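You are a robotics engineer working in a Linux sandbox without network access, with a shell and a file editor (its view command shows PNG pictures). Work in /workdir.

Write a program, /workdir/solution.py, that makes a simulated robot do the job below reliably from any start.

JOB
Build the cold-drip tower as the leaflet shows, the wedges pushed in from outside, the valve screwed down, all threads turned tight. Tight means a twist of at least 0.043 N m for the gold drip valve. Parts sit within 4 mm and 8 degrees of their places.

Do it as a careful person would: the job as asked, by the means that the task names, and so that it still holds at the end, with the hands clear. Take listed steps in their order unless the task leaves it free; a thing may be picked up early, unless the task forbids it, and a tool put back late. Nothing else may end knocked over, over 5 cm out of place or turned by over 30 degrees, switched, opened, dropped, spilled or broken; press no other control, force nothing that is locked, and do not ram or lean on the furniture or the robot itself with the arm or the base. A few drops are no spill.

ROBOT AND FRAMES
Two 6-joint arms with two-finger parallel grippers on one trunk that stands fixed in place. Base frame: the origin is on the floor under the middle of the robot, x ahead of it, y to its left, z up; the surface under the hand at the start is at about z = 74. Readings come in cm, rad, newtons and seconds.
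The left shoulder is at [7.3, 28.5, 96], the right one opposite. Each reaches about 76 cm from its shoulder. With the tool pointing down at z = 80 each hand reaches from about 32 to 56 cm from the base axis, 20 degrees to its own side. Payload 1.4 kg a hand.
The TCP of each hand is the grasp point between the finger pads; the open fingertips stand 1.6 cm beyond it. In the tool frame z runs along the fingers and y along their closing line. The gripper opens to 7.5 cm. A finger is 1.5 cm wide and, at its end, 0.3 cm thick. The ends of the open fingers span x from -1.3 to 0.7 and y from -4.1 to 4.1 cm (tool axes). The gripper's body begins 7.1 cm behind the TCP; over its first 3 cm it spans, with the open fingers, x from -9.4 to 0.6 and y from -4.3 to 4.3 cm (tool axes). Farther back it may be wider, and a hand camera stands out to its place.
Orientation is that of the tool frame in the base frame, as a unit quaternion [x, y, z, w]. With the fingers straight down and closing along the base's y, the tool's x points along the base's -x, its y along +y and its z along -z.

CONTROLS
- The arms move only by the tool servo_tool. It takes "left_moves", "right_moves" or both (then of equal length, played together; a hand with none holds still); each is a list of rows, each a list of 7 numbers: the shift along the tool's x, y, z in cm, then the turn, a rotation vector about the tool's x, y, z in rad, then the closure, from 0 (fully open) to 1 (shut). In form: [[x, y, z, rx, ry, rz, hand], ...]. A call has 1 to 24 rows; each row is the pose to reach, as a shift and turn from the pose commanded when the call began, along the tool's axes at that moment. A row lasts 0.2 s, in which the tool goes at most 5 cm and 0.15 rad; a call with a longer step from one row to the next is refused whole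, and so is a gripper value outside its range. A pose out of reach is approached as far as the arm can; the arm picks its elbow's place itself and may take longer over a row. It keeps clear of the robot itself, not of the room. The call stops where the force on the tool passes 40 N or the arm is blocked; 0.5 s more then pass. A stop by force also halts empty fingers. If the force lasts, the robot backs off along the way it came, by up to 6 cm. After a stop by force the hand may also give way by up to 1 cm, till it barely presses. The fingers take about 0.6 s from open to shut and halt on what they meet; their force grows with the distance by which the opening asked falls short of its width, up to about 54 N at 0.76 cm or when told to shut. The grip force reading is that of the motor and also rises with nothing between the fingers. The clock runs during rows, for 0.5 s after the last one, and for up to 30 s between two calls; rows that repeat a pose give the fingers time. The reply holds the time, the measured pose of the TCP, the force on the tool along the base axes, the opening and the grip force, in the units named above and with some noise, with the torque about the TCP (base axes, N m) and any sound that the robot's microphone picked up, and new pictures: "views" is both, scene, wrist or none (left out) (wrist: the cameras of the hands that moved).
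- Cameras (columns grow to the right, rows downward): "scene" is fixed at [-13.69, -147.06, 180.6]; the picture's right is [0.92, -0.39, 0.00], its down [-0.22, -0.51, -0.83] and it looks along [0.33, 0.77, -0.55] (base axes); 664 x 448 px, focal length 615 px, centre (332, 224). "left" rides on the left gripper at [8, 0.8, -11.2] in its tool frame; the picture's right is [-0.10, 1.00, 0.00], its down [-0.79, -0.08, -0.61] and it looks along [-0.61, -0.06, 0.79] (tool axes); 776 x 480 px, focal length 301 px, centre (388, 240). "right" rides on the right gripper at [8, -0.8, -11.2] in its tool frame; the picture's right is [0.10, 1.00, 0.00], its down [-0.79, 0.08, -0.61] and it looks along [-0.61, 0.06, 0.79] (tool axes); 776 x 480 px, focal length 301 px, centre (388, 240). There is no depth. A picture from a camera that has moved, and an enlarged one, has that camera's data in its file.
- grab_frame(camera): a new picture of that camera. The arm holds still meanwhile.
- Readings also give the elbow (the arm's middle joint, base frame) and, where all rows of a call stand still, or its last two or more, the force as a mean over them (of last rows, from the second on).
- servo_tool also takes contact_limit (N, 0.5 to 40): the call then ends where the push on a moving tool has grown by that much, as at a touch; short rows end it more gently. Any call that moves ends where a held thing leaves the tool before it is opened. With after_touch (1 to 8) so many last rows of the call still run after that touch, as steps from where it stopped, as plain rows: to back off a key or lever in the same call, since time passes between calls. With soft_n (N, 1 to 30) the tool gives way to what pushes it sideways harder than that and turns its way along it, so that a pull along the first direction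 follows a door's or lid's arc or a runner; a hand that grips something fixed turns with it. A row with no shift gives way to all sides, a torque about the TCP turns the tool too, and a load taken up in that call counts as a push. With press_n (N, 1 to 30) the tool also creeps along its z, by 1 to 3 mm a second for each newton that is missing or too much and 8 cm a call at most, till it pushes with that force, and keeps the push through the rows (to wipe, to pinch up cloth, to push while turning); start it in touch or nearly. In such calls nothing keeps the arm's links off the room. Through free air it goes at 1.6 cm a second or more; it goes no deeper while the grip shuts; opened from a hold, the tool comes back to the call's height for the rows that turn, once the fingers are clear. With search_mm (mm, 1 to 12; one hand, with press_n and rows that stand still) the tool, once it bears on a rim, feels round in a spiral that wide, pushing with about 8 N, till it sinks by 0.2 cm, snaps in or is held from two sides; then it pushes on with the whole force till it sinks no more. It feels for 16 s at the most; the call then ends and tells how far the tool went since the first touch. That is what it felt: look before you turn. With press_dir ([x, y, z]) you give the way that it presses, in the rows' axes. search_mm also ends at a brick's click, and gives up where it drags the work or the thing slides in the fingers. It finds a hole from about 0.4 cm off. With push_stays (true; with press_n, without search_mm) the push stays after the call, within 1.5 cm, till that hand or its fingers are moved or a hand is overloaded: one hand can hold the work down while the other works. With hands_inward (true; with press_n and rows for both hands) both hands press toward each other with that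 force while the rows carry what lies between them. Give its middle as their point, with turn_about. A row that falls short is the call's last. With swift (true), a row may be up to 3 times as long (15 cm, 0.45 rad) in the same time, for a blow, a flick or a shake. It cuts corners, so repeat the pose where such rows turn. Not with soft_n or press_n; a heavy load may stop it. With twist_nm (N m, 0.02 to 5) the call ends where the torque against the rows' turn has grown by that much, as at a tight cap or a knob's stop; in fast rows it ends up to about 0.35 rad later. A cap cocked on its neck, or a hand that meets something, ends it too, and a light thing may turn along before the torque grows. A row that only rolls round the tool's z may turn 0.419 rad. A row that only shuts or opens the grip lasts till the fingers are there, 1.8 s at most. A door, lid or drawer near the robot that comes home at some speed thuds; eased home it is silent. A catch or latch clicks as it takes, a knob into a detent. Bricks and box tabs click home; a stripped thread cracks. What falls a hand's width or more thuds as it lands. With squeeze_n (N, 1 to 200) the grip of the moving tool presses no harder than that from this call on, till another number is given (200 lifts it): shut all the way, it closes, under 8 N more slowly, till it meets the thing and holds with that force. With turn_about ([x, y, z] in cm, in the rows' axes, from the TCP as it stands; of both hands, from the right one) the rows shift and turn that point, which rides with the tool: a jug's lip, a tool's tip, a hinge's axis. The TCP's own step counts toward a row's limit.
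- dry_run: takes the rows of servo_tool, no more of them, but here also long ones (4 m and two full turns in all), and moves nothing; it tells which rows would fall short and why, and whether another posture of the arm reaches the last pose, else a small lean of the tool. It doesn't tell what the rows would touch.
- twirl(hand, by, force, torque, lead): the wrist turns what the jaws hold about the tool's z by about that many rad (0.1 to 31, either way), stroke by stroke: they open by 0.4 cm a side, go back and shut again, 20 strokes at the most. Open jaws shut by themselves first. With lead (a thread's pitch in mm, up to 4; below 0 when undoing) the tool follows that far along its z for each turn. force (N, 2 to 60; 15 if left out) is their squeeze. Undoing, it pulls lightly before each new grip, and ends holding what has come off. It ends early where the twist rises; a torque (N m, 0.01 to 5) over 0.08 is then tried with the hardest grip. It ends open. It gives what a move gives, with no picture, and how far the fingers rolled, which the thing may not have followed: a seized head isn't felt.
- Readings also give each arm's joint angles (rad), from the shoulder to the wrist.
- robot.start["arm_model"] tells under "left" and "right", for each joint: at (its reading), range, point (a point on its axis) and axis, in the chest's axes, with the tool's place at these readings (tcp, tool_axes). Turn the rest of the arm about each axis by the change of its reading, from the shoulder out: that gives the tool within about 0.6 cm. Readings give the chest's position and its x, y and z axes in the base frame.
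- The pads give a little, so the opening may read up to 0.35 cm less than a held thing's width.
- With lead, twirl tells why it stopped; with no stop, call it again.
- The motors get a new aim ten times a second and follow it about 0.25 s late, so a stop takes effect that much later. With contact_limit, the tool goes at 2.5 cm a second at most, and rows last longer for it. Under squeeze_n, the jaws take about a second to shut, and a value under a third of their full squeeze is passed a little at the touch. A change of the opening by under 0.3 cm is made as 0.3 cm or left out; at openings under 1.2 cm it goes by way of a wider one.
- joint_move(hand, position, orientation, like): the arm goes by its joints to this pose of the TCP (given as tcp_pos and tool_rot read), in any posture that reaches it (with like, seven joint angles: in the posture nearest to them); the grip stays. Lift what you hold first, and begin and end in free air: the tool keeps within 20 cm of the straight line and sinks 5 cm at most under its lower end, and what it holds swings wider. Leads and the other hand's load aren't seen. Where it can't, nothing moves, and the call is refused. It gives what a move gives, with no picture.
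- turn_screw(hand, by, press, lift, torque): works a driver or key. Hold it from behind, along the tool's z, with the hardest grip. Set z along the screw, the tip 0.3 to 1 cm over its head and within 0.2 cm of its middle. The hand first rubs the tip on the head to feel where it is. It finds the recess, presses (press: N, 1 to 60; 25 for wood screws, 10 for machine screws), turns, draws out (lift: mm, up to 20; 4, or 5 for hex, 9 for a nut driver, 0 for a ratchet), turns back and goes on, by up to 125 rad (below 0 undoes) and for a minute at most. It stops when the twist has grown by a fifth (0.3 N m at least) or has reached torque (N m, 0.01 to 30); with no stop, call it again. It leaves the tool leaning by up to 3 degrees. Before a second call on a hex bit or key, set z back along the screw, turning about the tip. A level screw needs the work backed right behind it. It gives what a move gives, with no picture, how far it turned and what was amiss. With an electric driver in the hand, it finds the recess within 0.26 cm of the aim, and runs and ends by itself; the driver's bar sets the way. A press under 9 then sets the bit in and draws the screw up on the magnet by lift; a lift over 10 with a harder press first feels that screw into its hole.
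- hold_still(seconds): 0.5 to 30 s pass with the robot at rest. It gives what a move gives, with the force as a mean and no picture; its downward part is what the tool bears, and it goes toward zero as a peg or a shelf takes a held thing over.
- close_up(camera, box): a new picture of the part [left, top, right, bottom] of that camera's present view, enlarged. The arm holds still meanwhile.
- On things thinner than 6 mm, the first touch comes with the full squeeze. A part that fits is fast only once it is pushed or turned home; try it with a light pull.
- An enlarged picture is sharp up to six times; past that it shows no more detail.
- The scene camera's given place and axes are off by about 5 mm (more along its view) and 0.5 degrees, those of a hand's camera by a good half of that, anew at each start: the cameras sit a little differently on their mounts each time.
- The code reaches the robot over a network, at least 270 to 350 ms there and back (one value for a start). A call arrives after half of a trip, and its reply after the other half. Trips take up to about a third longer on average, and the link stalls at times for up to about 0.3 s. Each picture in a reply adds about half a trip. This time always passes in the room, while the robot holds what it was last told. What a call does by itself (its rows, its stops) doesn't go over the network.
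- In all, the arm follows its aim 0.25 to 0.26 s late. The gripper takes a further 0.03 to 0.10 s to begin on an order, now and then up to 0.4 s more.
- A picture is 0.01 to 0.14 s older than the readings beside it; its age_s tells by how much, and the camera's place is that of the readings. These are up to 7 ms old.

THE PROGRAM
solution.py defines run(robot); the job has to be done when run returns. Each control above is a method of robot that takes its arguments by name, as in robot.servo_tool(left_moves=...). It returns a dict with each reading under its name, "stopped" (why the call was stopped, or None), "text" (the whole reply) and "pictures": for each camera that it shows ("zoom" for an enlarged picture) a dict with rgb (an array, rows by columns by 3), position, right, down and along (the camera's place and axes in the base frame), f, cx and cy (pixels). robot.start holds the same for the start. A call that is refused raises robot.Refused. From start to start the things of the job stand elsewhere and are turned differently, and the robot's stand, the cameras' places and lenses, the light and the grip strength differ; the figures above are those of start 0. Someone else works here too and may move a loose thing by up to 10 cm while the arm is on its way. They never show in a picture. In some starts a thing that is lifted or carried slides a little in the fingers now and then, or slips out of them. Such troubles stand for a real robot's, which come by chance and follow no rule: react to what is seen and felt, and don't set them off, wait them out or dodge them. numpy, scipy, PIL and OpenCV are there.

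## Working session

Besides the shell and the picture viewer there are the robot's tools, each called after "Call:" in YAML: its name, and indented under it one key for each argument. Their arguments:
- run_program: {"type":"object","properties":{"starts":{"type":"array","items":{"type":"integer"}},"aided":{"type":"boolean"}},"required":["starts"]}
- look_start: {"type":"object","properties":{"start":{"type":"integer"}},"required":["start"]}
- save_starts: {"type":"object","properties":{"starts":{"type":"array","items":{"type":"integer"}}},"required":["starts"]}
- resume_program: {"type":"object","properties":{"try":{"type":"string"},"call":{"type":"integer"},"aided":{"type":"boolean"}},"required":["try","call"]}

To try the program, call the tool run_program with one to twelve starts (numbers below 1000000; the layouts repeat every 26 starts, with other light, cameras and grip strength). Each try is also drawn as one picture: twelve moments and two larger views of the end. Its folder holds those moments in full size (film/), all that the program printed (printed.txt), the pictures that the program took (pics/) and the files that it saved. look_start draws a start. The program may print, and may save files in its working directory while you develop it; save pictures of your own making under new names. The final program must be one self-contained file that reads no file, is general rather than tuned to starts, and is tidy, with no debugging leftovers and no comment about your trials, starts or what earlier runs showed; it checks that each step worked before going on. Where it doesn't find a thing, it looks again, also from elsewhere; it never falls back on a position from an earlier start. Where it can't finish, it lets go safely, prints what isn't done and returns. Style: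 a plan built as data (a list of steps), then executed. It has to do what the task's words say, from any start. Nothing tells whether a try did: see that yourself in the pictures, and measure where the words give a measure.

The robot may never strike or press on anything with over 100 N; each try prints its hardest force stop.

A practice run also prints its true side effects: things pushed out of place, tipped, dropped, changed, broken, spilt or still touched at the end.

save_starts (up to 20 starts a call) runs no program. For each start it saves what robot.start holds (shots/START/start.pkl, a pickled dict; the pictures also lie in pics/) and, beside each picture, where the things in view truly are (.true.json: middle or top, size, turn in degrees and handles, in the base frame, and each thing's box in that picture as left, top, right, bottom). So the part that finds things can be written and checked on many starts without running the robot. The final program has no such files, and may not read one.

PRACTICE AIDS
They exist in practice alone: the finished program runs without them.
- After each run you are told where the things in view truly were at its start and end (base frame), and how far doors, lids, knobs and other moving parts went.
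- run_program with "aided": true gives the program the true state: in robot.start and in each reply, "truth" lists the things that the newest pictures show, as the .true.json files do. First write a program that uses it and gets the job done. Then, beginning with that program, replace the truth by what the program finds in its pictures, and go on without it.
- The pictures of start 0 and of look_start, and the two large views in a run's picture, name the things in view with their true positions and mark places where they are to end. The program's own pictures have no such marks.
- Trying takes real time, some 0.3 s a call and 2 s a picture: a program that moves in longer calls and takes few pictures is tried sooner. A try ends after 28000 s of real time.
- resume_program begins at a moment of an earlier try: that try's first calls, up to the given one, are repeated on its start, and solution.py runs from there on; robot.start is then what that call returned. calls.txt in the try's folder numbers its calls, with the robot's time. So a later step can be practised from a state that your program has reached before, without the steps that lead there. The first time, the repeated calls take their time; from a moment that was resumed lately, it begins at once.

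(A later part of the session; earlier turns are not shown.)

```bash
cd /workdir && sed -n 120,160p src/20_shapes.py; python3 tmp/z2.py 031_start3 upright 2.8 "(0,0,0)" 311 314 335
```

```text
def box(x0, x1, y, z0, z1):
    return (x0, x1), (-y, y), (z0, z1)


SLOT_AT = 7.2
SLOT_HALF = 0.67


def board(x, y, height, slot, slot_floor, hole, hole_floor):
    """A board with two slots and a round hole; floors at zero let them go right through."""
    inner, outer = SLOT_AT - SLOT_HALF, SLOT_AT + SLOT_HALF
    boxes = [((-x, x), (max(slot, hole), y), (0, height)), ((-x, x), (-y, -max(slot, hole)), (0, height))]
    lines = box_lines(-x, x, y, 0, height)
    for side in (-1, 1):
        boxes += [box(*sorted((side * hole, side * inner)), y, 0, height), box(*sorted((side * outer, side * x)), y, 0, height)]
        boxes += [((side * SLOT_AT - 1, side * SLOT_AT + 1), sorted((s * slot, s * y)), (0, height)) for s in (-1, 1)]
        lines += frame_lines(side * inner, side * outer, slot, height) + frame_lines(side * inner, side * outer, slot, slot_floor)
    if hole_floor:
        boxes += [box(-x, x, y, 0, slot_floor), box(-hole, hole, y, 0, hole_floor)]
    wall = min(hole * 1.42, y)
    profile = [(hole, hole_floor), (wall, hole_floor), (wall, height), (hole, height)]
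    return Shape(boxes, profile, lines, [(hole, height), (hole, hole_floor)])


def upright():
    t, chamfer = 0.6, 0.2
    stages = [(1.5, 0.0, 1.6), (2.5, 1.6, LOWER_SHOULDER), (1.8, LOWER_SHOULDER, UPPER_SHOULDER), (1.1, UPPER_SHOULDER, 23.8)]
    lines = post_lines(-t, t, 1.5, chamfer, 1.6) + frame_lines(-t + chamfer, t - chamfer, 1.5 - chamfer, 0)
    lines += post_lines(-t, t, 2.5, 1.6, LOWER_SHOULDER) + frame_lines(-t, t, 2.5, 1.6)
    lines += post_lines(-t, t, 1.8, LOWER_SHOULDER, UPPER_SHOULDER - chamfer) + post_lines(-t, t, 1.1, UPPER_SHOULDER, 23.8 - chamfer)
    lines += frame_lines(-t + chamfer, t - chamfer, 1.1 - chamfer, 23.8)
    for side in (-1, 1):
        lines += [((-t, side * 2.5, LOWER_SHOULDER), (t, side * 2.5, LOWER_SHOULDER))]
        lines += [((x, side * 1.8, LOWER_SHOULDER), (x, side * 2.5, LOWER_SHOULDER)) for x in (-t, t)]
        lines += [((chamfer - t, side * (1.8 - chamfer), UPPER_SHOULDER), (t - chamfer, side * (1.8 - chamfer), UPPER_SHOULDER))]
        lines += loop([(side * t, y, z) for y, z in ((-0.44, 21.88), (0.44, 21.88), (0.44, 22.76), (-0.44, 22.76))])
    boxes = [box(-t, t, y, z0, z1 - chamfer * (z1 > 20)) for y, z0, z1 in stages]
    boxes[0] = box(-t, t, 1.5, chamfer, 1.6)
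    return Shape(boxes + [box(chamfer - t, t - chamfer, 1.1 - chamfer, 0, 23.8)], lines=lines)
```

View /workdir/tmp/v.png

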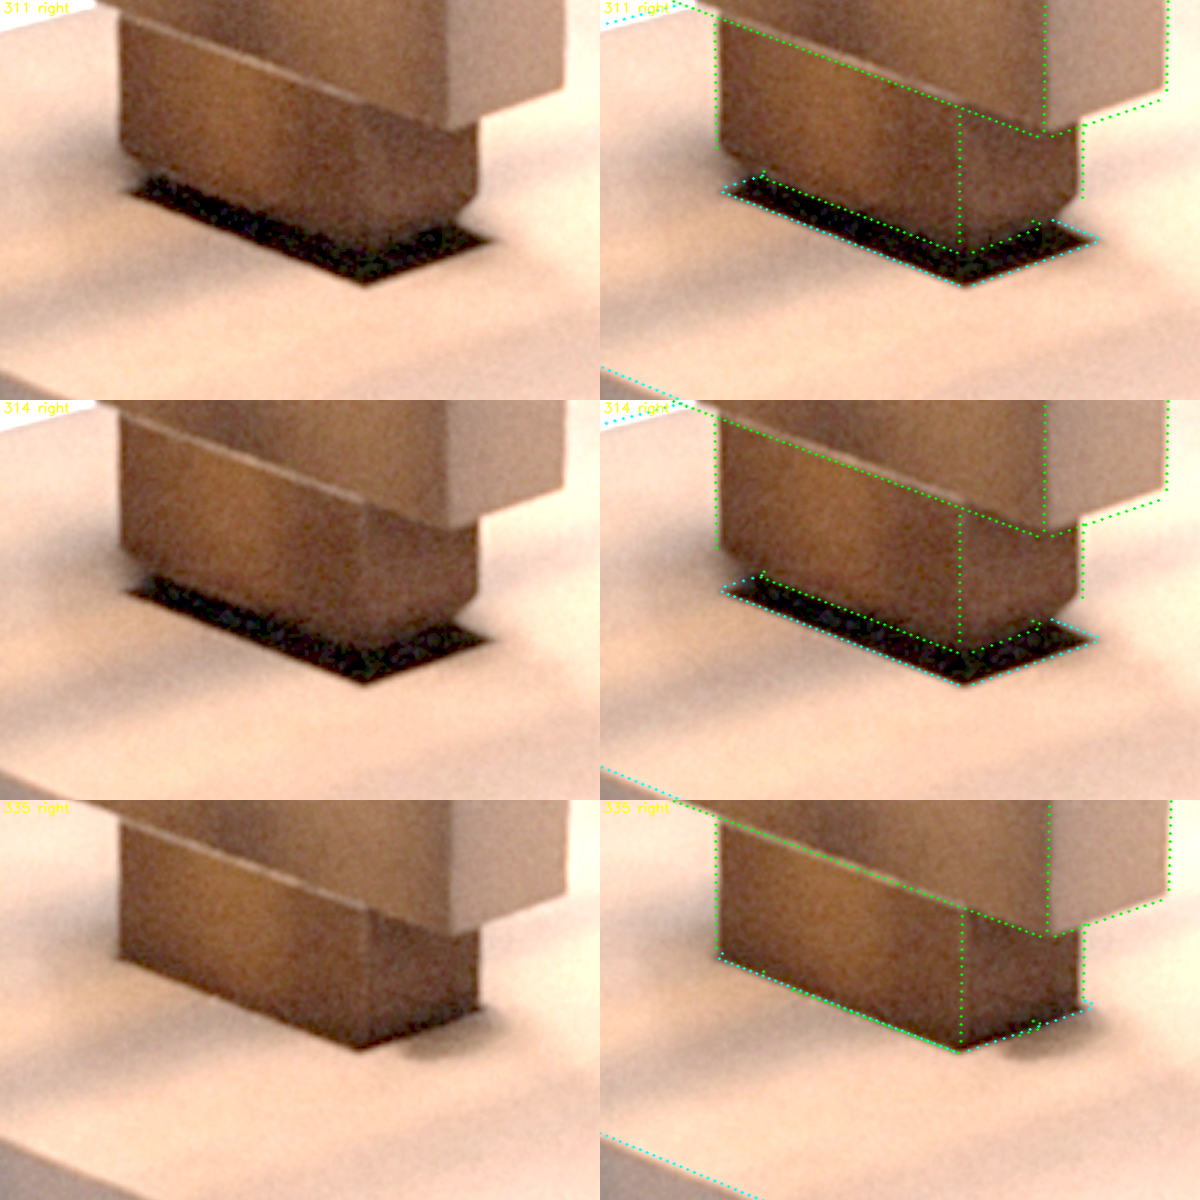

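```bash
cd /workdir && cat src/30_vision.py
```

```text
# ---------------------------------------------------------------- fitting a model to a picture

Fit = namedtuple('Fit', 'pose information support length share')
Fit.__doc__ = """A fitted pose and how well the picture fixes it; the part of the edges in sight that was found,
their length, and what share they are of the thing's edges."""


class View:
    """A picture, the pose of its camera, and the solids that may stand in the line of sight."""

    def __init__(self, picture, camera):
        self.rgb, self.camera = picture['rgb'], camera
        self.focal, self.centre = picture['f'], np.array([picture['cx'], picture['cy']]) - 0.5
        self.size = np.array(self.rgb.shape[1::-1])
        self.mask = np.zeros(self.rgb.shape[:2], np.uint8)
        self.solids, self.balls = [], np.zeros((0, 4))
        self.levels = {}

    def level(self, scale):
        """The picture with evened-out noise, reduced by a power of two."""
        if scale not in self.levels:
            if scale == 1:
                self.levels[1] = cv2.GaussianBlur(16 * np.sqrt(self.rgb + np.float32(8)), (0, 0), 0.7)
            else:
                self.levels[scale] = cv2.pyrDown(self.level(scale // 2))
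        return self.levels[scale]

    @cached_property
    def grain(self):
        """The size of the steps in colour that the noise makes."""
        pixels = (np.mgrid[0.05:0.95:20j, 0.05:0.95:20j].reshape(2, -1).T) * self.size + np.random.default_rng(0).uniform(size=(400, 2))
        return np.median(self.steps(pixels, np.tile((0.8, 0.6), (400, 1)), 0, 1))

    def project(self, points):
        """Pixels and depths of points."""
        local = (points - self.camera[:3, 3]) @ self.camera[:3, :3]
        depth = np.maximum(local[..., 2], 1e-3)
        return self.centre + self.focal * local[..., :2] / depth[..., None], depth

    def on_level(self, pixels, height):
        """Where the rays of these pixels meet a level plane."""
        flat = (np.asarray(pixels, float) - self.centre) / self.focal
        rays = np.concatenate([flat, np.ones_like(flat[..., :1])], -1) @ self.camera[:3, :3].T
        return self.camera[:3, 3] + rays * (height - self.camera[2, 3]) / np.minimum(rays[..., 2:], -1e-3)

    def shows(self, pixels, margin=4):
        inside = ((pixels >= margin) & (pixels < self.size - margin)).all(-1)
        index = np.clip(pixels, 0, self.size - 1).astype(int)
        return inside & (self.mask[index[..., 1], index[..., 0]] == 0)

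    def edges(self, shape, where, gap=4.0, most=320):
        """Visible edge points of a shape, in its frame and about gap pixels apart, their tangents, and the edges' length."""
        eye = carry(inverse(where), self.camera[:3, 3])
        points, tangents = map(np.vstack, zip((shape.points, shape.tangents), shape.outline(eye)))
        shown = np.flatnonzero(self.shows(self.project(carry(where, points))[0]))
        apart = shape.SPACING * self.focal / np.linalg.norm(eye - shape.middle)
        stride = max(1, int(gap / apart), len(shown) // (2 * most))
        points, tangents = points[shown[::stride]], tangents[shown[::stride]]
        keep = ~shape.hides(points, eye) & (np.abs((unit(points - eye) * tangents).sum(1)) < 0.96)
        outer = carry(where, points)
        rays = unit(outer - self.camera[:3, 3])
        for other, there in self.solids:
            offset = carry(there, other.middle) - self.camera[:3, 3]
            near = keep & (offset @ offset - (rays @ offset) ** 2 < other.radius ** 2)
            if near.any():
                back = inverse(there)
                keep[near] = ~other.hides(carry(back, outer[near]), carry(back, self.camera[:3, 3]))
        offsets = self.balls[:, :3] - self.camera[:3, 3]
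        along = rays @ offsets.T
        within = self.balls[:, 3] ** 2 - (offsets ** 2).sum(1) + along ** 2
        length = np.linalg.norm(outer - self.camera[:3, 3], axis=1)[:, None]
        keep &= ~((within > 0) & (along > 0) & (along - np.sqrt(np.abs(within)) < length)).any(1)
        return points[keep], tangents[keep], keep.sum() * stride * shape.SPACING

    def whole_length(self, shape, where):
        """The length of the edges that would show with nothing in the way."""
        eye = carry(inverse(where), self.camera[:3, 3])
        points = np.vstack([shape.points, shape.outline(eye)[0]])[::7]
        return (~shape.hides(points, eye)).sum() * 7 * shape.SPACING

    def cover(self, points, mask):
        """Marks the hull of points in a mask."""
        pixels, depth = self.project(points)
        if depth.min() > 0.5:
            cv2.fillConvexPoly(mask, cv2.convexHull(np.clip(pixels, -2e4, 2e4).astype(np.int32)), 1)

    def normals(self, shape, where, points, tangents):
        """Pixels of edge points, the edges' normals in the picture, and how far the points move along these
        for a nudge and for a likely error of the shape's size along each axis."""
        outer = carry(where, points)
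        pixels, depth = self.project(outer)
        along = unit(self.project(outer + 0.01 * tangents @ where[:3, :3].T)[0] - pixels)
        normal = along[:, ::-1] * (-1, 1)
        flat = (pixels - self.centre) / self.focal
        pull = np.column_stack([normal, -(normal * flat).sum(1)]) @ self.camera[:3, :3].T * (self.focal / depth)[:, None]
        swelling = pull @ where[:3, :3] * np.sign(points - shape.middle)
        if shape.round:
            swelling[:, :2] = (pull @ where[:3, :3] * unit(points * (1, 1, 0))).sum(1, keepdims=True) * (1, 0)
        return pixels, normal, np.hstack([pull, cross(outer - where[:3, 3], pull), swelling * (0.02 + 0.2 * depth / self.focal)[:, None]])

    def steps(self, pixels, normal, reach, scale):
        """How sharply the colour changes across each edge, pixel by pixel within reach of it."""
        across = np.arange(-reach - 2, reach + 3)[None, :, None] * normal[:, None] + pixels[:, None] / scale
        along = (normal[:, ::-1] * (-1.5, 1.5))[:, None]
        places = np.vstack([across - along, across, across + along]).astype(np.float32)
        colours = cv2.remap(self.level(scale), places, None, cv2.INTER_LINEAR, borderMode=cv2.BORDER_REPLICATE)
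        colours = colours.reshape(3, len(pixels), -1, 3).mean(0)
        return np.sqrt(((colours[:, 2:] - colours[:, :-2]) ** 2).mean(2)) / 2


def nearest_edges(steps, spread):
    """For each row of steps, the offset and the strength of the likeliest edge."""
    middle, before, after = steps[:, 1:-1], steps[:, :-2], steps[:, 2:]
    offsets = np.arange(middle.shape[1]) - middle.shape[1] // 2
    peaks = (middle >= before) & (middle > after)
    merit = peaks * np.maximum(middle - 0.5, 0) / (middle + 4) * np.exp(-0.5 * (offsets / spread) ** 2)
    rows, best = np.arange(len(steps)), merit.argmax(1)
    a, b, c = before[rows, best], middle[rows, best], after[rows, best]
    return offsets[best] + np.clip(0.5 * (a - c) / np.minimum(a - 2 * b + c, -1e-6), -0.5, 0.5), b * (merit[rows, best] > 0)


def size_aside(information):
    """The information about a pose that is left if the shape's size is in doubt."""
    return information[:6, :6] - information[:6, 6:] @ np.linalg.solve(information[6:, 6:] + np.eye(3), information[6:, :6])


def fit_pose(view, shape, start, prior, slack=0.3, centre=None):
    """Fits a shape to a view from a start that is within slack of the truth.

    prior is the information about the pose, which holds around centre (the start if left out)."""
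    where, centre, prior = start, start if centre is None else centre, block_diag(prior, np.eye(3))
    pixels_per_cm = view.focal / np.linalg.norm(carry(start, shape.middle) - view.camera[:3, 3])
    spread = max(slack * pixels_per_cm, 2.0)
    for spread in np.geomspace(spread, 1.3, 3 + int(2 * np.log2(spread / 1.3))):
        scale = 2 ** int(np.clip(np.log2(spread / 2.5), 0, 3))
        points, tangents, length = view.edges(shape, where, gap=max(4.0, 2.0 * scale))
        if len(points) < 10:
            return Fit(start, np.zeros((6, 6)), 0.0, 0.0, 0.0)
        pixels, normal, slope = view.normals(shape, where, points, tangents)
        offset, strength = nearest_edges(view.steps(pixels, normal, int(2 * spread / scale) + 1, scale), spread / scale)
        offset, step = offset * scale, np.zeros(9)
        trust = np.minimum(strength / 3, 1) * min(1.0, 25 / len(points)) / ((0.35 * spread) ** 2 + (0.025 * pixels_per_cm) ** 2)
        away = np.pad(difference(centre, where), (0, 3))
        for width in (1.5, 0.8, 0.5, 0.5):
            weight = trust / (1 + ((offset - slope @ step) / (width * spread)) ** 2) ** 2
            information = slope.T @ (slope * weight[:, None])
            step = np.linalg.solve(information + prior, slope.T @ (weight * offset) + prior @ away)
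        where = nudged(where, step[:6])
    found = (np.abs(offset - slope @ step) < max(1.0, 0.035 * pixels_per_cm)) & (strength > max(1.0, 3 * view.grain))
    spots, apart = pixels + normal * (offset * found)[:, None], length / len(points)
    weight = 1 / (cdist(spots, spots) <= 0.55 * apart * pixels_per_cm).sum(1)
    share = (len(points) >= 20) * length / view.whole_length(shape, where)
    return Fit(where, size_aside(information), weight @ found / weight.sum(), weight.sum() * apart, share)


def edge_maps(view, scale):
    """For eight directions of an edge's normal, how strong such an edge is at or near each pixel."""
    key = 'edges', scale
    if key not in view.levels:
        image = view.level(scale)
        gx, gy = cv2.Sobel(image, cv2.CV_32F, 1, 0) / 8, cv2.Sobel(image, cv2.CV_32F, 0, 1) / 8
        xx, xy, yy = (cv2.GaussianBlur(cv2.transform(p, np.full((1, 3), 1 / 3)), (0, 0), 0.7) for p in (gx * gx, gx * gy, gy * gy))
        maps = []
        for a in np.arange(8) * np.pi / 8:
            contrast = np.sqrt(np.maximum((xx - yy) * np.float32(np.cos(2 * a)) + xy * np.float32(2 * np.sin(2 * a)) - 0.7 * (xx + yy), 0) / 0.3)
            maps.append(cv2.GaussianBlur(contrast / (contrast + 2), (0, 0), 0.8))
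        view.levels[key] = (np.array(maps) * 255).astype(np.uint8)
    return view.levels[key]


def match(view, shape, where, shifts, scale):
    """How well the shape's edges meet the picture's, for each shift of its pose."""
    points, tangents, _ = view.edges(shape, where, gap=3.0 * scale, most=90)
    if len(points) < 10:
        return np.zeros(len(shifts))
    normal = view.normals(shape, where, points, tangents)[1]
    bins = np.round(np.arctan2(normal[:, 1], normal[:, 0]) * 8 / np.pi).astype(int) % 8
    maps = edge_maps(view, scale)
    index = view.project(carry(where, points)[None] + shifts[:, None])[0] / scale + 0.5
    columns, rows = (np.clip(index[..., i], 0, maps.shape[2 - i] - 1).astype(int) for i in (0, 1))
    inside = (index > 0).all(2) & (index < maps.shape[:0:-1]).all(2)
    return np.where(inside, maps[bins, rows, columns], 50).mean(1) / 255


def search(view, shape, start, prior, reach, yaws=(0.0,), tries=2):
    """Looks for a shape within reach of a start pose, across the line of sight, and fits it."""
    ray = carry(start, shape.middle) - view.camera[:3, 3]
    pixel = np.linalg.norm(ray) / view.focal
    scale = 2 ** int(np.clip(np.log2(reach / pixel / 7), 0, np.clip(np.log2(shape.radius / pixel / 12), 0, 3)))
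    sideways = unit(cross(ray, Z) + 1e-3 * X)
    onward = cross(Z, sideways) / max(abs(unit(ray)[2]), 0.4) if abs(unit(ray)[2]) > 0.3 else unit(cross(sideways, ray))
    grid = np.arange(-int(reach / pixel / scale), int(reach / pixel / scale) + 1, max(1, int(reach / pixel / scale / 14))) * pixel * scale
    shifts = (grid[:, None, None] * sideways + grid[None, :, None] * onward).reshape(-1, 3)
    starts = [about(carry(start, shape.middle), Z * yaw) @ start for yaw in yaws]
    scores = np.array([match(view, shape, s, shifts, scale) for s in starts])
    fits = []
    for _ in range(tries):
        i, j = np.unravel_index(scores.argmax(), scores.shape)
        fits.append(fit_pose(view, shape, shifted(starts[i], shifts[j]), prior, 2.0 * pixel * scale, start))
        scores[max(i - 1, 0):i + 2, np.linalg.norm(shifts - shifts[j], axis=1) < 3 * pixel * scale] = 0
    return max(fits, key=lambda f: f.support)
```

```bash
cd /workdir && cat src/55_world.py && cat src/40_belief.py | sed -n 15,107p
```

```text
# ---------------------------------------------------------------- watching the table

def camera_pose(picture):
    axes = np.array([picture['right'], picture['down'], picture['along']]).T
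    return pose(picture['position'], Rotation.from_matrix(axes).as_matrix())


class Camera(Node):
    def __init__(self, name, picture, belief, parent, local, covariance):
        super().__init__(belief, parent, local, covariance)
        self.name = name
        self.lens = {'rgb': np.zeros_like(picture['rgb']), **{key: picture[key] for key in ('f', 'cx', 'cy')}}


class Thing(Node):
    def __init__(self, belief, kind, where, covariance):
        super().__init__(belief, None, where, covariance)
        self.kind, self.shape = kind, SHAPES[kind]

    @property
    def middle(self):
        return carry(self.pose, self.shape.middle)

    @property
    def corners(self):
        return carry(self.pose, self.shape.corners)

    def surroundings(self, gap=1.5):
        return carry(self.pose, self.shape.corners + gap * np.sign(self.shape.corners - self.shape.middle))


class World:
    """The robot and the things around it, as far as they are known."""

    def __init__(self, robot):
        self.robot, self.belief, self.things, self.placed = robot, Belief(), [], {}
        self.arms = self.left, self.right = [Arm(self, side, robot.start) for side in ('left', 'right')]
        self.last_seen, self.site, self.span, picture = {}, None, (-30, 30), robot.start['pictures']['scene']
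        self.scene = Camera('scene', picture, self.belief, None, camera_pose(picture), doubt(0.7, 0.008))

    def call(self, control, **arguments):
        reply = getattr(self.robot, control)(**arguments)
        for arm in self.arms if 'left_joint angles' in reply else ():
            arm.read(reply)
        return reply

    def other(self, arm):
        return self.left if arm is self.right else self.right

    def all(self, kind):
        return [thing for thing in self.things if thing.kind == kind]

    def poses(self):
        return {name: thing.pose for name, thing in self.placed.items()}

    def forget(self, thing):
        self.things.remove(thing)
        self.last_seen[thing.kind] = thing.middle

    def missing(self):
        return [kind for kind in KINDS if len(self.all(kind)) < KINDS[kind].count]

    def view(self, camera, picture):
        """A view with the robot's own parts marked as standing in the way."""
        for arm in self.arms:
            if arm.camera is camera:
                arm.read_picture(picture)
        view = View(picture, camera.pose)
        view.source = camera
        for arm in self.arms:
            if arm.camera is camera:
                pieces = [[*FINGER_BACK[:2], *FINGER_PAD[:3], (-2.6, 0, -1.125)],
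                          [*FINGER_BACK[1:], (0.65, 0, -7), (-9.9, 0, -5.1), (-9.9, 2.3, -7), (-2.6, 0, -1.125)]]
                for half in [half for piece in pieces for half in np.split(both_fingers(piece, arm.opening), 2)]:
                    view.cover(carry(arm.pose, half), view.mask)
                view.cover(carry(arm.pose, list(itertools.product((-9.6, 0.9), (-5.2, 5.2), (-5.9, -14)))), view.mask)
                view.mask = cv2.dilate(view.mask, np.ones((5 + 2 * int(view.focal / 300),) * 2, np.uint8))
            else:
                centres, radii = arm.balls(arm.joints)
                view.balls = np.vstack([view.balls, np.column_stack([centres[0], np.maximum(radii, 0.3) + 0.1])])
        return view

    def picture(self, camera, points=None, most=4.0):
        """A new view, enlarged on these points."""
        whole = View(camera.lens, camera.pose)
        pixels = np.clip(whole.project(points)[0] if points is not None else [(0, 0), whole.size], 0, whole.size)
        share = np.clip(((pixels.max(0) - pixels.min(0) + 16) / whole.size).max(), 1 / most, 1)
        if share > 0.85:
            return self.view(camera, self.call('grab_frame', camera=camera.name)['pictures'][camera.name])
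        corner = np.clip((pixels.max(0) + pixels.min(0) - share * whole.size) / 2, 0, (1 - share) * whole.size)
        return self.close_up(camera, [*corner, *(corner + share * whole.size)])

    def close_up(self, camera, part):
        return self.view(camera, self.call('close_up', camera=camera.name, box=[int(value) for value in part])['pictures']['zoom'])

    def fit(self, view, shape, where, covariance, ignored=None):
        """Fits a shape whose pose, as the view's camera sees it, has this covariance."""
        view.camera = view.source.pose
        view.solids = [(thing.shape, thing.pose) for thing in self.things if thing is not ignored]
        ray = unit(carry(where, shape.middle) - view.camera[:3, 3])
        slopes = np.array([np.hstack([np.eye(3), -skew(offset)]) for offset in shape.corners @ where[:3, :3].T])
        slopes = (np.eye(3) - np.outer(ray, ray)) @ slopes
        reach = 2.2 * np.sqrt(np.trace(slopes @ covariance @ slopes.swapaxes(1, 2), axis1=1, axis2=2).mean())
        prior = np.linalg.inv(covariance + 1e-8 * np.eye(6))
        if reach < 0.7:
            return fit_pose(view, shape, where, prior, reach / 2), prior
        span = 0 if shape.round and lean_of(where) < 0.5 else min(int(np.sqrt(covariance[5, 5]) * shape.radius * 4), 6)
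        return search(view, shape, where, prior, min(reach, 8.0), np.arange(-span, span + 1) * 0.45 / shape.radius), prior

    def observe(self, view, thing, leeway=1.0):
        """Corrects the belief by a thing's edges.  Tells whether it was seen, or None if it is out of sight."""
        where = thing.pose
        slope = thing.slope(where[:3, 3]) - view.source.slope(where[:3, 3])
        expected = slope @ self.belief.covariance @ slope.T
        moved = leeway ** 2 * doubt(0.12, 0.012, pivot=thing.middle - where[:3, 3])
        fit, prior = self.fit(view, thing.shape, where, expected + moved, thing)
        if fit.length < (2 if fit.share > 0.1 else 6):
            return None
        if fit.support < (0.4 if thing.shape.clear else 0.5):
            return False
        pull = (fit.information + prior) @ difference(fit.pose, where)
        tight = expected @ np.linalg.inv(np.eye(6) + fit.information @ expected)
        if pull @ (np.linalg.inv(fit.information + prior) - tight) @ pull > 20:
            thing.loosen(moved)
            if isinstance(thing.parent, Thing):
                thing.parent.loosen(leeway ** 2 * doubt(0.12, 1e-3, rise=1e-3, yaw=0.012))
        self.belief.update(slope, fit.information, pull)
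        return True

    def follow(self, view, thing, leeways=(1, 3, 7)):
        """Observes a thing that may have moved, with more and more leeway."""
        return next((seen for seen in (self.observe(view, thing, leeway) for leeway in leeways) if seen is not False), False)

    def landmarks(self, view, most=8, besides=()):
        """Corrects the belief by the solid things that show best in a view."""
        def shown(thing):
            pixels, depth = view.project(carry(thing.pose, thing.shape.points[::8]))
            return view.shows(pixels).sum() / depth.mean() * (3 if thing.kind == 'base' else 1)

        plain = [thing for thing in self.things if not thing.shape.clear and thing.kind != 'leaflet' and thing not in besides]
        return sum(bool(self.observe(view, thing)) for thing in sorted(filter(shown, plain), key=shown, reverse=True)[:most])

    def find_fingers(self, arm):
        """Calibrates a hand camera's mount by the outline of the fingers."""
        lines = [pair for line in (FINGER_BACK[:3], FINGER_PAD) for pair in zip(line, line[1:])] + [(FINGER_BACK[0], FINGER_PAD[0])]
        shape = Shape([box(-1, 1, 1, -1, 1)], lines=both_fingers(lines, arm.opening), clear=True)
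        view = self.picture(arm.camera, carry(arm.pose, list(itertools.product((0.65,), (-6, 6), (2.5, -4)))))
        view.mask[:], view.balls, where = 0, view.balls[:0], arm.pose
        prior = np.linalg.inv(arm.tool.doubt_from(arm.camera, where[:3, 3]))
        fit = search(view, shape, where, prior, 1.2)
        if fit.support > 0.6:
            slope = arm.tool.slope(where[:3, 3]) - arm.camera.slope(where[:3, 3])
            self.belief.update(slope, fit.information, (fit.information + prior) @ difference(fit.pose, where))
        return fit.support > 0.6

    def explained(self, view):
        """A mask of what the robot and the known things cover in a view."""
        taken = view.mask.copy()
        for thing in self.things:
            for piece in thing.shape.pieces:
                view.cover(carry(thing.pose, piece), taken)
        pixels, depths = view.project(view.balls[:, :3])
        for pixel, depth, radius in zip(pixels, depths, view.balls[:, 3]):
            if depth > 2 * radius:
                cv2.circle(taken, np.clip(pixel, -2e4, 2e4).astype(int).tolist(), int(radius * view.focal / depth), 1, -1)
        return cv2.dilate(taken, np.ones((3, 3), np.uint8))

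    def try_kind(self, view, kind, where, shift):
        """Fits a kind of thing near a resting pose; tells the fit and how much speaks for it, 0 if it is not there."""
        shape, slope = SHAPES[kind], view.source.slope(where[:3, 3])
        covariance = np.diag(np.diag(slope @ self.belief.covariance @ slope.T) * (0, 0, 1, 1, 1, 0))
        fit = self.fit(view, shape, where, covariance + resting_doubt(kind, where, shift, shift / shape.radius))[0]
        inside, around = likeness(view, kind, fit.pose, np.zeros((1, 3)), self.explained(view))
        plausible = inside[0] > (0.2 if shape.clear else 0.38) and around[0] > (0.75 if kind == 'wedge' else 0.45)
        plausible = (plausible or shape.radius > 7 and fit.support > 0.72) and fit.share > 0.45
        if KINDS[kind].stuff == 'white':
            middle = sampled(view, 'white', carry(fit.pose, WHITE_MIDDLES[kind] * Z), view.mask, 0)
            plausible = plausible and (middle > 0.5) == (kind == 'spreader')
        plausible = plausible and fit.support > LEAST_SUPPORT.get(kind, 0.55) and self.vacant(kind, fit.pose)
        return fit, (fit.support - 0.4) * fit.length * plausible

    def guesses(self, view, kind):
        if kind == 'upright':
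            return [resting(kind, *carry(rack.pose, side * RACK_PITCH / 2 * X)[:2], yaw_of(rack.pose))
                    for rack in self.all('rack') for side in (-1, 1)]
        return sightings(view, kind, self.explained(view))

    def scan(self, view, kinds):
        """Looks for missing things in a view and confirms each by a close picture."""
        for kind in [kind for kind in kinds if kind in self.missing()]:
            shape = SHAPES[kind]
            view.camera, view.solids = view.source.pose, []
            for guess in self.guesses(view, kind):
                if kind in self.missing() and self.vacant(kind, guess):
                    fit = self.try_kind(view, kind, guess, 0.5)[0]
                    if fit.support > LEAST_SUPPORT.get(kind, 0.55) - 0.15 and fit.share > 0.25:
                        around = carry(fit.pose, shape.corners + 1.5 * np.sign(shape.corners - shape.middle))
                        self.confirm(self.picture(view.source, around, 6.0), kind, fit.pose)

    def vacant(self, kind, where):
        """Whether no known thing fills the place."""
        inner = carry(where, SHAPES[kind].hull)
        return all((thing.shape.distance(carry(inverse(thing.pose), inner)) < -0.3).mean() < 0.15 and
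                   np.linalg.norm(thing.middle - carry(where, SHAPES[kind].middle)) > (0.5 if 'rest' in (kind, thing.kind) else 2.5)
                   for thing in self.things)

    def confirm(self, view, kind, where):
        """Takes a sighting in, as the kind of thing that fits the view best."""
        pixel = view.project(carry(where, SHAPES[kind].middle))[0]
        fits = {}
        for rival in next((group for group in LOOK_ALIKE if kind in group), [kind]):
            spot = view.on_level(pixel, carry(resting(rival, 0, 0, 0), SHAPES[rival].middle)[2])
            fits[rival] = self.try_kind(view, rival, resting(rival, *spot[:2], yaw_of(where)), 0.3 if rival == kind else 0.6)
        kind = max(fits, key=lambda name: fits[name][1])
        fit, merit = fits[kind]
        if merit > 0 and kind in self.missing():
            usual = resting(kind, *carry(fit.pose, SHAPES[kind].middle)[:2], yaw_of(fit.pose))
            thing = Thing(self.belief, kind, usual, resting_doubt(kind, usual, 4.0))
            slope = thing.slope(usual[:3, 3]) - view.source.slope(usual[:3, 3])
            self.belief.update(slope, fit.information, fit.information @ difference(fit.pose, usual))
            self.things.append(thing)

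    def search_with(self, camera):
        """Scans all that a camera sees: the whole picture, then, for small things, its parts."""
        whole = self.picture(camera)
        self.landmarks(whole)
        self.scan(whole, KINDS)
        for corner in itertools.product((0, 0.32, 0.64), repeat=2):
            small = [kind for kind in self.missing() if SHAPES[kind].radius < 7]
            pixels = (corner + np.mgrid[0:0.36:6j, 0:0.36:6j].reshape(2, -1).T) * (whole.size - 1)
            spots = whole.on_level(pixels, TABLE)[:, :2]
            useful = ((spots > TABLE_LOW) & (spots < TABLE_HIGH)).all(1) & whole.shows(pixels, 0)
            if small and useful.mean() > 0.2:
                self.scan(self.close_up(camera, [*pixels[0], *pixels[-1]]), small)


def doubt(shift, angle, rise=None, yaw=None, pivot=(0, 0, 0)):
    """The covariance of a pose with these deviations, for turns about a pivot that is offset from its origin."""
    rise, yaw = shift if rise is None else rise, angle if yaw is None else yaw
    lever = np.eye(6)
    lever[:3, 3:] = skew(pivot)
    return lever @ np.diag(np.array([shift, shift, rise, angle, angle, yaw]) ** 2) @ lever.T


class Belief:
    """A Kalman filter over the errors of all nodes; each node owns a slice of the covariance."""

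    def __init__(self):
        self.covariance, self.nodes = np.zeros((0, 0)), []

    def add(self, node, covariance):
        part = slice(len(self.covariance), len(self.covariance) + len(covariance))
        self.covariance = np.pad(self.covariance, (0, len(covariance)))
        self.covariance[part, part] = covariance
        self.nodes.append(node)
        return part

    def replace(self, part, slope, noise):
        """The errors of one part become slope times all errors, plus noise."""
        rows = slope @ self.covariance
        self.covariance[part], self.covariance[:, part] = rows, rows.T
        self.covariance[part, part] = rows @ slope.T + noise

    def update(self, slope, information, pull):
        """Takes in a measurement of slope times the errors; pull is its information times its surprise."""
        shared = self.covariance @ slope.T
        gain = shared @ np.linalg.inv(np.eye(len(pull)) + information @ slope @ shared)
        step = gain @ pull
        self.covariance -= gain @ information @ shared.T
        self.covariance = (self.covariance + self.covariance.T) / 2 + np.diag((0.04 * step) ** 2)
        for node in self.nodes:
            node.correct(step[node.part])


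class Node:
    """A frame whose pose in its parent, or in the room, is estimated."""

    def __init__(self, belief, parent, local, covariance):
        self.belief, self.parent, self.local = belief, parent, local
        self.part = belief.add(self, covariance)

    @property
    def outer(self):
        return self.parent.pose if self.parent else np.eye(4)

    @property
    def pose(self):
        return self.outer @ self.local

    def own_slope(self, point):
        slope = np.kron(np.eye(2), self.outer[:3, :3])
        slope[:3, 3:] = skew(self.pose[:3, 3] - point) @ slope[3:, 3:]
        return slope

    def slope(self, point):
        """How this frame is nudged, about a point in the room, by each error of the belief."""
        slope = self.parent.slope(point) if self.parent else np.zeros((6, len(self.belief.covariance)))
        slope[:, self.part] += self.own_slope(point)
        return slope

    def doubt_from(self, other, point):
        """The covariance of this frame's pose as seen from another, about a point."""
        slope = self.slope(point) - other.slope(point)
        return slope @ self.belief.covariance @ slope.T

    def correct(self, step):
        self.local = nudged(self.local, step)

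    def loosen(self, covariance):
        """Adds doubt that is given in the room's axes."""
        axes = np.kron(np.eye(2), self.outer[:3, :3])
        self.belief.covariance[self.part, self.part] += axes.T @ covariance @ axes

    def attach(self, parent):
        """From now on the frame rides with another parent."""
        here = self.pose
        slope = self.slope(here[:3, 3]) - (parent.slope(here[:3, 3]) if parent else 0)
        self.parent = parent
        self.local = inverse(self.outer) @ here
        self.belief.replace(self.part, np.kron(np.eye(2), self.outer[:3, :3]).T @ slope, 0)

    def put(self, parent, where, covariance):
        """Forgets the frame's past and sets it at a pose in the room."""
        self.parent = parent
        self.local = inverse(self.outer) @ where
        self.belief.replace(self.part, np.zeros((6, len(self.belief.covariance))), 0)
        self.loosen(covariance)
```

```bash
cd /workdir && cat src/45_arm.py && cat tmp/lw.py
```

```text
# ---------------------------------------------------------------- an arm

FULL_OPENING = 7.5
WEIGHTS = {'base': 2.6, 'upright': 0.65, 'carafe': 0.6, 'short shelf': 0.5, 'long shelf': 0.55, 'brewing glass': 0.45, 'blue glass': 0.5}
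FINGER_BACK = np.array([(0.65, 0.276, 1.6), (0.65, 0.759, -1.125), (0.65, 2.3, -4.8), (0.65, 2.3, -7.0)])
FINGER_PAD = np.array([(0.65, 0, 1.6), (-0.42, 0, 1.6), (-1.44, 0, 0.58), (-4.54, 0, -4.35)])


def both_fingers(points, opening):
    """Points of the finger on the tool's +y side, given from its pad, and their twins on the other."""
    points = np.array(points, float)
    points[..., 1] += opening / 2
    twins = points.copy()
    twins[..., 1] *= -1
    return np.concatenate([points, twins])


def balls(radius, xs, ys, zs):
    return [(x, y, z, radius) for x in xs for y in ys for z in zs]


def finger_balls():
    """Balls that fill a finger; those of the tip, which is steered by sight, may come closer to things."""
    result = []
    for z in (1.38, 0.7, 0.0, -0.8, -1.7, -2.7, -3.9, -5.9):
        radius = max(np.interp(-z, -FINGER_BACK[:, 2], FINGER_BACK[:, 1]) / 2, 0.22)
        far = np.interp(-z, (-1.6, -0.6, 3.8, 5.1), (-0.45, -1.5, -5.5, -9.9))
        spared = np.interp(z, (-1.5, 0.7), (0, 0.4))
        result += balls(radius - spared, np.linspace(far + radius, 0.65 - radius, 2 + int(-far / (1 + radius))), [radius], [z])
    return np.array(result + balls(1.5, np.linspace(-8.4, -2.4, 4), [1.5], [-5.9]))


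FINGER_BALLS = finger_balls()
PALM_BALLS = np.array(balls(1.2, np.linspace(-8.5, -0.5, 5), np.linspace(-3.6, 3.6, 5), [-7.4])
                      + balls(3.1, [-4.4], [0], np.linspace(-10.5, -18.5, 5)) + balls(1.5, [-8.3], [0], [-9.5])
                      + balls(0.7, np.linspace(-1, 6.5, 8), [0], [-12.3])
                      + balls(2.0, [8.4], [0], [-12.0]))
LINK_BALLS = {1: np.array(balls(4.2, [0], [0], np.linspace(0, 26.4, 6))),
              2: np.array(balls(3.8, np.linspace(4, 24.5, 6), [0], [6.0])),
              3: np.array(balls(3.6, [0], [0], [-3.0]) + balls(2.2, [4.8], [0], [-3.4]) + balls(2.0, [5.2, 8.1], [-1.2, 1.2], [-8.6, -6.1]))}


class Tool(Node):
    """The tool's frame.  The true joint angles differ from the read ones by an offset, by sag under the
    hand's weight, by play on the side the motor pulls to, and by a slack that changes as they move."""
    MEANS = np.array([[0] * 6, [0, 0, 0, 1e-3, 0, 0], [2.7e-3, 1e-3, 1e-3, 1e-3, 2.5e-3, 2.5e-3], [0] * 6], float)
    DEVIATIONS = np.array([[0.02, 0.03, 0.03, 0.06, 0.04, 0.06], [1e-6, 3e-4, 3e-4, 8e-4, 1e-3, 1e-3],
                           [1e-3] * 6, [1.5e-3, 1.5e-3, 1.5e-3, 2.5e-3, 2.5e-3, 2.5e-3]])

    def __init__(self, belief, shoulder, reading):
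        super().__init__(belief, shoulder, None, np.diag(self.DEVIATIONS.ravel() ** 2))
        self.errors, self.reading = self.MEANS.copy(), reading
        self.read(reading, np.zeros(6))

    @staticmethod
    def levers(joints, point=(-3.5, 0, -9.0)):
        """The lever about each joint of a weight at a point of the tool (the hand's own if left out), for rows of joint angles."""
        frames = chain(joints)
        arms = (frames[:, 6] @ (*point, 1))[:, None, :3] - frames[:, :6, :3, 3]
        return -cross(frames[:, range(6), :3, AXES].swapaxes(0, 1), arms)[..., 2]

    def read(self, reading, lag):
        kept = np.exp(-np.abs(reading - self.reading) / 0.03 - 0.003)
        slack = slice(self.part.stop - 6, self.part.stop)
        slope = np.zeros((6, len(self.belief.covariance)))
        slope[:, slack] = np.diag(kept)
        self.belief.replace(slack, slope, np.diag((1 - kept ** 2) * self.DEVIATIONS[3] ** 2))
        self.errors[3] *= kept
        self.reading, self.side = reading, np.tanh(lag / 0.004)
        self.causes = np.array([np.ones(6), self.levers(reading)[0], -self.side, np.ones(6)])
        self.correct(np.zeros(24))

    def correct(self, step):
        self.errors += step.reshape(4, 6)
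        self.joints = self.reading + (self.errors * self.causes).sum(0)
        self.frames = chain(self.joints)[0]
        self.local = self.frames[6]

    def own_slope(self, point):
        return np.tile(jacobian(self.outer @ self.frames, point), 4) * self.causes.ravel()

    def readings_for(self, joints):
        """What the motors will read at these true joint angles, play aside."""
        return joints - self.errors[0] - self.errors[1] * self.levers(joints)


class Arm:
    """One arm with its hand and camera.  It is steered by joint angles, with friction made up for."""
    ROW_TIME, MOST_ROWS = 0.2, 24
    SCATTER = 0.002
    DRAG = np.array([(-6, -3, -9, -11.5, -12.5, -12), (6, -4, 3, 11.5, 12.5, 12)]) * 1e-3
    DRAG_PER_LEVER = np.array([0, 0.55, 0.35, 0.4, 0.5, 0]) * 1e-3
    STIFFNESS = np.array([8000, 8000, 8000, 1000, 1000, 1000])

    def __init__(self, world, side, start):
        self.world, self.side = world, side
        self.outward = 1 if side == 'left' else -1
        belief, reading = world.belief, read_joints(start, side)
        shoulder = Node(belief, None, pose((6, 30 * self.outward, 96)), np.diag(np.array([1.5, 0.6, 0.5, 0.01, 0.02, 0.005]) ** 2))
        self.nominal_shoulder = shoulder.pose
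        self.tool = Tool(belief, shoulder, reading)
        self.nominal_mount = inverse(shoulder.pose @ chain(reading)[0, 6]) @ camera_pose(start['pictures'][side])
        self.camera = Camera(side, start['pictures'][side], belief, self.tool, self.nominal_mount, doubt(0.35, 0.004))
        self.aim, self.opening, self.closure = reading, start[side + '_width'], 0.0
        self.drag, self.snags = self.DRAG.copy(), []
        self.held, self.hold, self.push, self.twist = None, None, 0.0, 0.0

    @property
    def pose(self):
        return self.tool.pose

    @property
    def joints(self):
        return self.tool.joints

    def friction(self, reading):
        """How far each joint trails its aim on the way down and on the way up, with what the hand holds or pushes down."""
        band = self.drag + np.outer((-1, 1), self.DRAG_PER_LEVER * np.abs(Tool.levers(reading)[0]))
        if self.held:
            band -= WEIGHTS.get(self.held.kind, 0.2) * Tool.levers(reading, carry(self.held.local, self.held.shape.middle)) / self.STIFFNESS
        return band + self.push * Tool.levers(reading, PAD) / self.STIFFNESS

    def resting_aim(self):
        """An aim at which the joints stay where they are."""
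        band = self.friction(self.tool.reading)
        return self.tool.reading + np.clip(self.aim - self.tool.reading, *(0.65 * band + 0.35 * band.mean(0)))

    def read(self, reply):
        reading = read_joints(reply, self.side)
        self.tool.read(reading, self.aim - reading)
        self.opening, self.twist = reply[self.side + '_width'], reply[self.side + '_torque'][2]

    def read_picture(self, picture):
        """The camera's place in a picture tells the present readings."""
        reading = joints_for(inverse(self.nominal_shoulder) @ camera_pose(picture) @ inverse(self.nominal_mount))
        self.tool.read(reading, self.aim - reading)

    def solve(self, tools):
        """True joint angles for tool poses in the room."""
        return joints_for(inverse(self.tool.outer) @ tools)

    def margin(self, joints):
        """How far rows of joint angles stay from the joints' limits and from a stretched elbow."""
        readings = self.tool.readings_for(np.nan_to_num(joints).reshape(-1, 6)).reshape(joints.shape)
        margin = np.minimum(np.minimum(readings - LOWEST, HIGHEST - readings).min(-1), (joints[..., 2] + 1.1) / 2)
        return np.nan_to_num(margin, nan=-1.0)

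    def balls(self, joints, opening=None, load=None):
        """Centres, for each row of joint angles, and radii of balls that cover the load, the hand and the links."""
        frames = self.tool.outer @ chain(joints)
        hand = np.vstack([both_fingers(FINGER_BALLS, self.opening if opening is None else opening), PALM_BALLS])
        if load is not None:
            hand = np.vstack([np.pad(load, ((0, 0), (0, 1))), hand])
        groups = {6: hand, **LINK_BALLS}
        centres = [group[:, :3] @ frames[:, i, :3, :3].swapaxes(1, 2) + frames[:, i, None, :3, 3] for i, group in groups.items()]
        return np.hstack(centres), np.concatenate([group[:, 3] for group in groups.values()])

    def resync(self):
        """Makes the commanded pose the read one."""
        self.aim = self.tool.reading
        here = self.nominal_shoulder @ chain(self.aim)[0, 6]
        try:
            self.world.call('joint_move', hand=self.side, position=here[:3, 3].tolist(),
                            orientation=Rotation.from_matrix(here[:3, :3]).as_quat().tolist())
        except self.world.robot.Refused:
            pass

    def send(self, aims, **options):
        """Commands rows of motor angles."""
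        aims = np.vstack([self.aim, np.clip(aims, LOWEST + 0.004, HIGHEST - 0.004)])
        counts = np.ceil(row_lengths(aims, 4.8, 0.145) + 1e-9).astype(int)
        aims = np.vstack([np.linspace(a, b, n + 1)[1:] for a, b, n in zip(aims, aims[1:], counts)])
        for batch in np.array_split(aims, int(np.ceil(len(aims) / self.MOST_ROWS))):
            moves = inverse(chain(self.aim)[0, 6]) @ chain(batch)[:, 6]
            rows = [[*move[:3, 3].tolist(), *turn_of(move[:3, :3]).tolist(), self.closure] for move in moves]
            self.aim = batch[-1]
            reply = self.world.call('servo_tool', **{self.side + '_moves': rows}, **options)
            lag = self.aim - self.tool.reading
            strain = np.abs(lag - np.clip(lag, *self.friction(self.tool.reading))).max()
            if reply['stopped'] or strain > 0.055:
                self.resync()
            if reply['stopped'] or strain > 0.18:
                raise Trouble(f"the {self.side} arm was stopped: {reply['stopped'] or 'it was held back'}")
            if self.has_lost_hold():
                raise Trouble(f'the {self.held.kind} has left the fingers')

    def has_lost_hold(self):
        return self.held is not None and self.opening < self.hold.width * 0.7 - 0.2

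    def follow(self, path, free=True):
        """Moves through rows of true joint angles; in free air it learns the joints' friction from the move."""
        if np.isnan(path).any():
            raise Trouble(f'the {self.side} arm cannot reach there')
        tool, before = self.tool, self.tool.reading
        readings = tool.readings_for(np.vstack([tool.joints, path]))
        readings = readings[1:] - readings[0] + before
        aims, turning_point, way, resting = [], before, np.zeros(6), self.resting_aim()
        for row, (reading, ahead) in enumerate(zip([before, *readings], [readings[min(3, len(path) - 1)], *readings])):
            moved = ahead - turning_point
            going = (np.abs(moved) > 0.001) | (moved * way > 0)
            way, turning_point = np.where(going, np.sign(moved), way), np.where(going, reading, turning_point)
            friction = self.friction(reading)
            pull = tool.errors[2] * (way - tool.side) + np.where(way > 0, friction[1], friction[0])
            aims.append(np.where(way == 0, resting, reading + pull + (friction.mean(0) - pull) * max(0.45 - 0.15 * row, 0)))
        self.send(aims + aims[-1:] * 2)
        if free:
            stuck = (tool.reading - before) * way < 0.001 + tool.errors[2] * (1 - way * tool.side)
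            surprise = np.clip(self.aim - tool.reading + stuck * way * 0.003 - friction, -0.012, 0.012)
            self.drag = np.clip(self.drag + 0.3 * surprise * [way < 0, way > 0], self.DRAG - 0.012, self.DRAG + 0.012)

    def swing_to(self, joints):
        """Moves along a straight line in joint space, easing in and out."""
        length = row_lengths(np.linspace(self.joints, joints, 9), 3.6, 0.11).max() * 8
        for goal in np.linspace(self.joints, joints, int(length / 17) + 2)[1:]:
            self.follow(self.joints + eased(length / (int(length / 17) + 1)) * (goal - self.joints), free=False)

    def line(self, start, goal, shares):
        """Joint angles at these shares of the straight way between two tool poses."""
        step = difference(goal, start)
        return self.solve(np.array([nudged(start, step * share) for share in np.ravel(shares)]))

    def glide(self, goal, speed=4.0, free=True):
        """Moves the tool along a straight line, in pieces of which each makes up for the error of the last."""
        start, step = self.pose, difference(goal, self.pose)
        length = max(np.linalg.norm(step[:3]), 25 * np.linalg.norm(step[3:]))
        if self.margin(self.line(start, goal, np.linspace(0.1, 1, 10))).min() < -0.12:
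            raise Trouble(f'the {self.side} arm cannot reach there')
        pieces = int(length / 7) + 1
        for share in np.arange(1, pieces + 1) / pieces:
            self.follow(self.line(self.pose, nudged(start, step * share), eased(length / pieces / speed / self.ROW_TIME)), free)

    def circle(self, centre, angle, rise=0.0, free=True):
        """Swings the tool about the upright through a point, as far as the arm can; tells by what angle."""
        start, shares = self.pose, eased(abs(angle) / 0.125).ravel()
        path = self.solve(np.array([shifted(about(centre, Z * angle * share) @ start, rise * min(4 * share, 1) * Z) for share in shares]))
        count = max(np.cumprod(self.margin(path) > 0.01).sum(), 1)
        self.follow(path[:count], free)
        return angle * shares[count - 1]

    def bear_down(self, force):
        """From now on the hand pushes down with this force on what it grips."""
        self.push = force
        self.send(np.linspace(self.aim, self.resting_aim(), 5)[1:])

    def jog(self, step, free=True):
        """Turns the joints by small angles."""
        count = 4 + int(np.abs(step).max() / 0.015)
        self.follow(self.joints + np.arange(1, count + 1)[:, None] / count * step, free)

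    def trim(self, error, point, weights, free=True):
        """Makes a small nudge about a point with those joints whose scatter harms it least, as the weights judge an error."""
        slope, error = weights @ jacobian(self.tool.outer @ self.tool.frames, point), weights @ error
        room = self.tool.reading - np.array([LOWEST, HIGHEST]) + (self.friction(self.tool.reading) - [[0.004], [-0.004]])
        slopes = slope * SUBSETS[:, None]
        steps = np.linalg.solve(slopes.swapaxes(1, 2) @ slopes + 50 * np.eye(6), slopes.swapaxes(1, 2) @ error[:, None])[..., 0]
        steps = np.clip(np.sign(steps) * np.maximum(np.abs(steps), 0.0025) * SUBSETS, np.minimum(-room[0], 0), np.maximum(-room[1], 0))
        costs = ((steps @ slope.T - error) ** 2).sum(1) + (slopes ** 2).sum((1, 2)) * self.SCATTER ** 2
        self.jog(steps[costs.argmin()], free)

    def grip(self, opening, squeeze=None):
        """Sets the fingers' opening; with a squeeze, they shut until they hold with that force."""
        self.closure = 1.0 if squeeze else float(np.clip(1 - opening / FULL_OPENING, 0, 1))
        self.send([self.resting_aim()] * (7 if squeeze else 4), **({'squeeze_n': squeeze} if squeeze else {}))


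SUBSETS = np.array(list(itertools.product((0, 1), repeat=6)))[1:]


def row_lengths(joints, shift, angle):
    """The steps between rows of joint angles, as multiples of an allowed shift or turn of the tool."""
    tools = chain(joints)[:, 6]
    shifts = np.linalg.norm(np.diff(tools[:, :3, 3], axis=0), axis=1)
    cosines = ((tools[1:, :3, :3] * tools[:-1, :3, :3]).sum((1, 2)) - 1) / 2
    return np.maximum(shifts / shift, np.arccos(np.clip(cosines, -1, 1)) / angle)


def eased(rows):
    """Shares of a way that takes about that many rows at full speed, as a column."""
    count = int(np.ceil(rows)) + 2
    speeds = np.minimum(np.minimum(np.arange(1, count + 1), np.arange(count, 0, -1)), 3)
    return (np.cumsum(speeds) / speeds.sum())[:, None]
exec(open('/workdir/tmp/fake.py').read())
exec(open('/workdir/exp/h.py').read().split("def note")[0])
def records(d):
    out=[];f=open(d+'/obs.pkl','rb')
    while True:
        try: out.append(pickle.load(f))
        except Exception: return out
def truth_of(n): return [(NAMES[t['name']],np.array(t['centre']),t) for t in layout(n%26) if t['name'] in NAMES]
```

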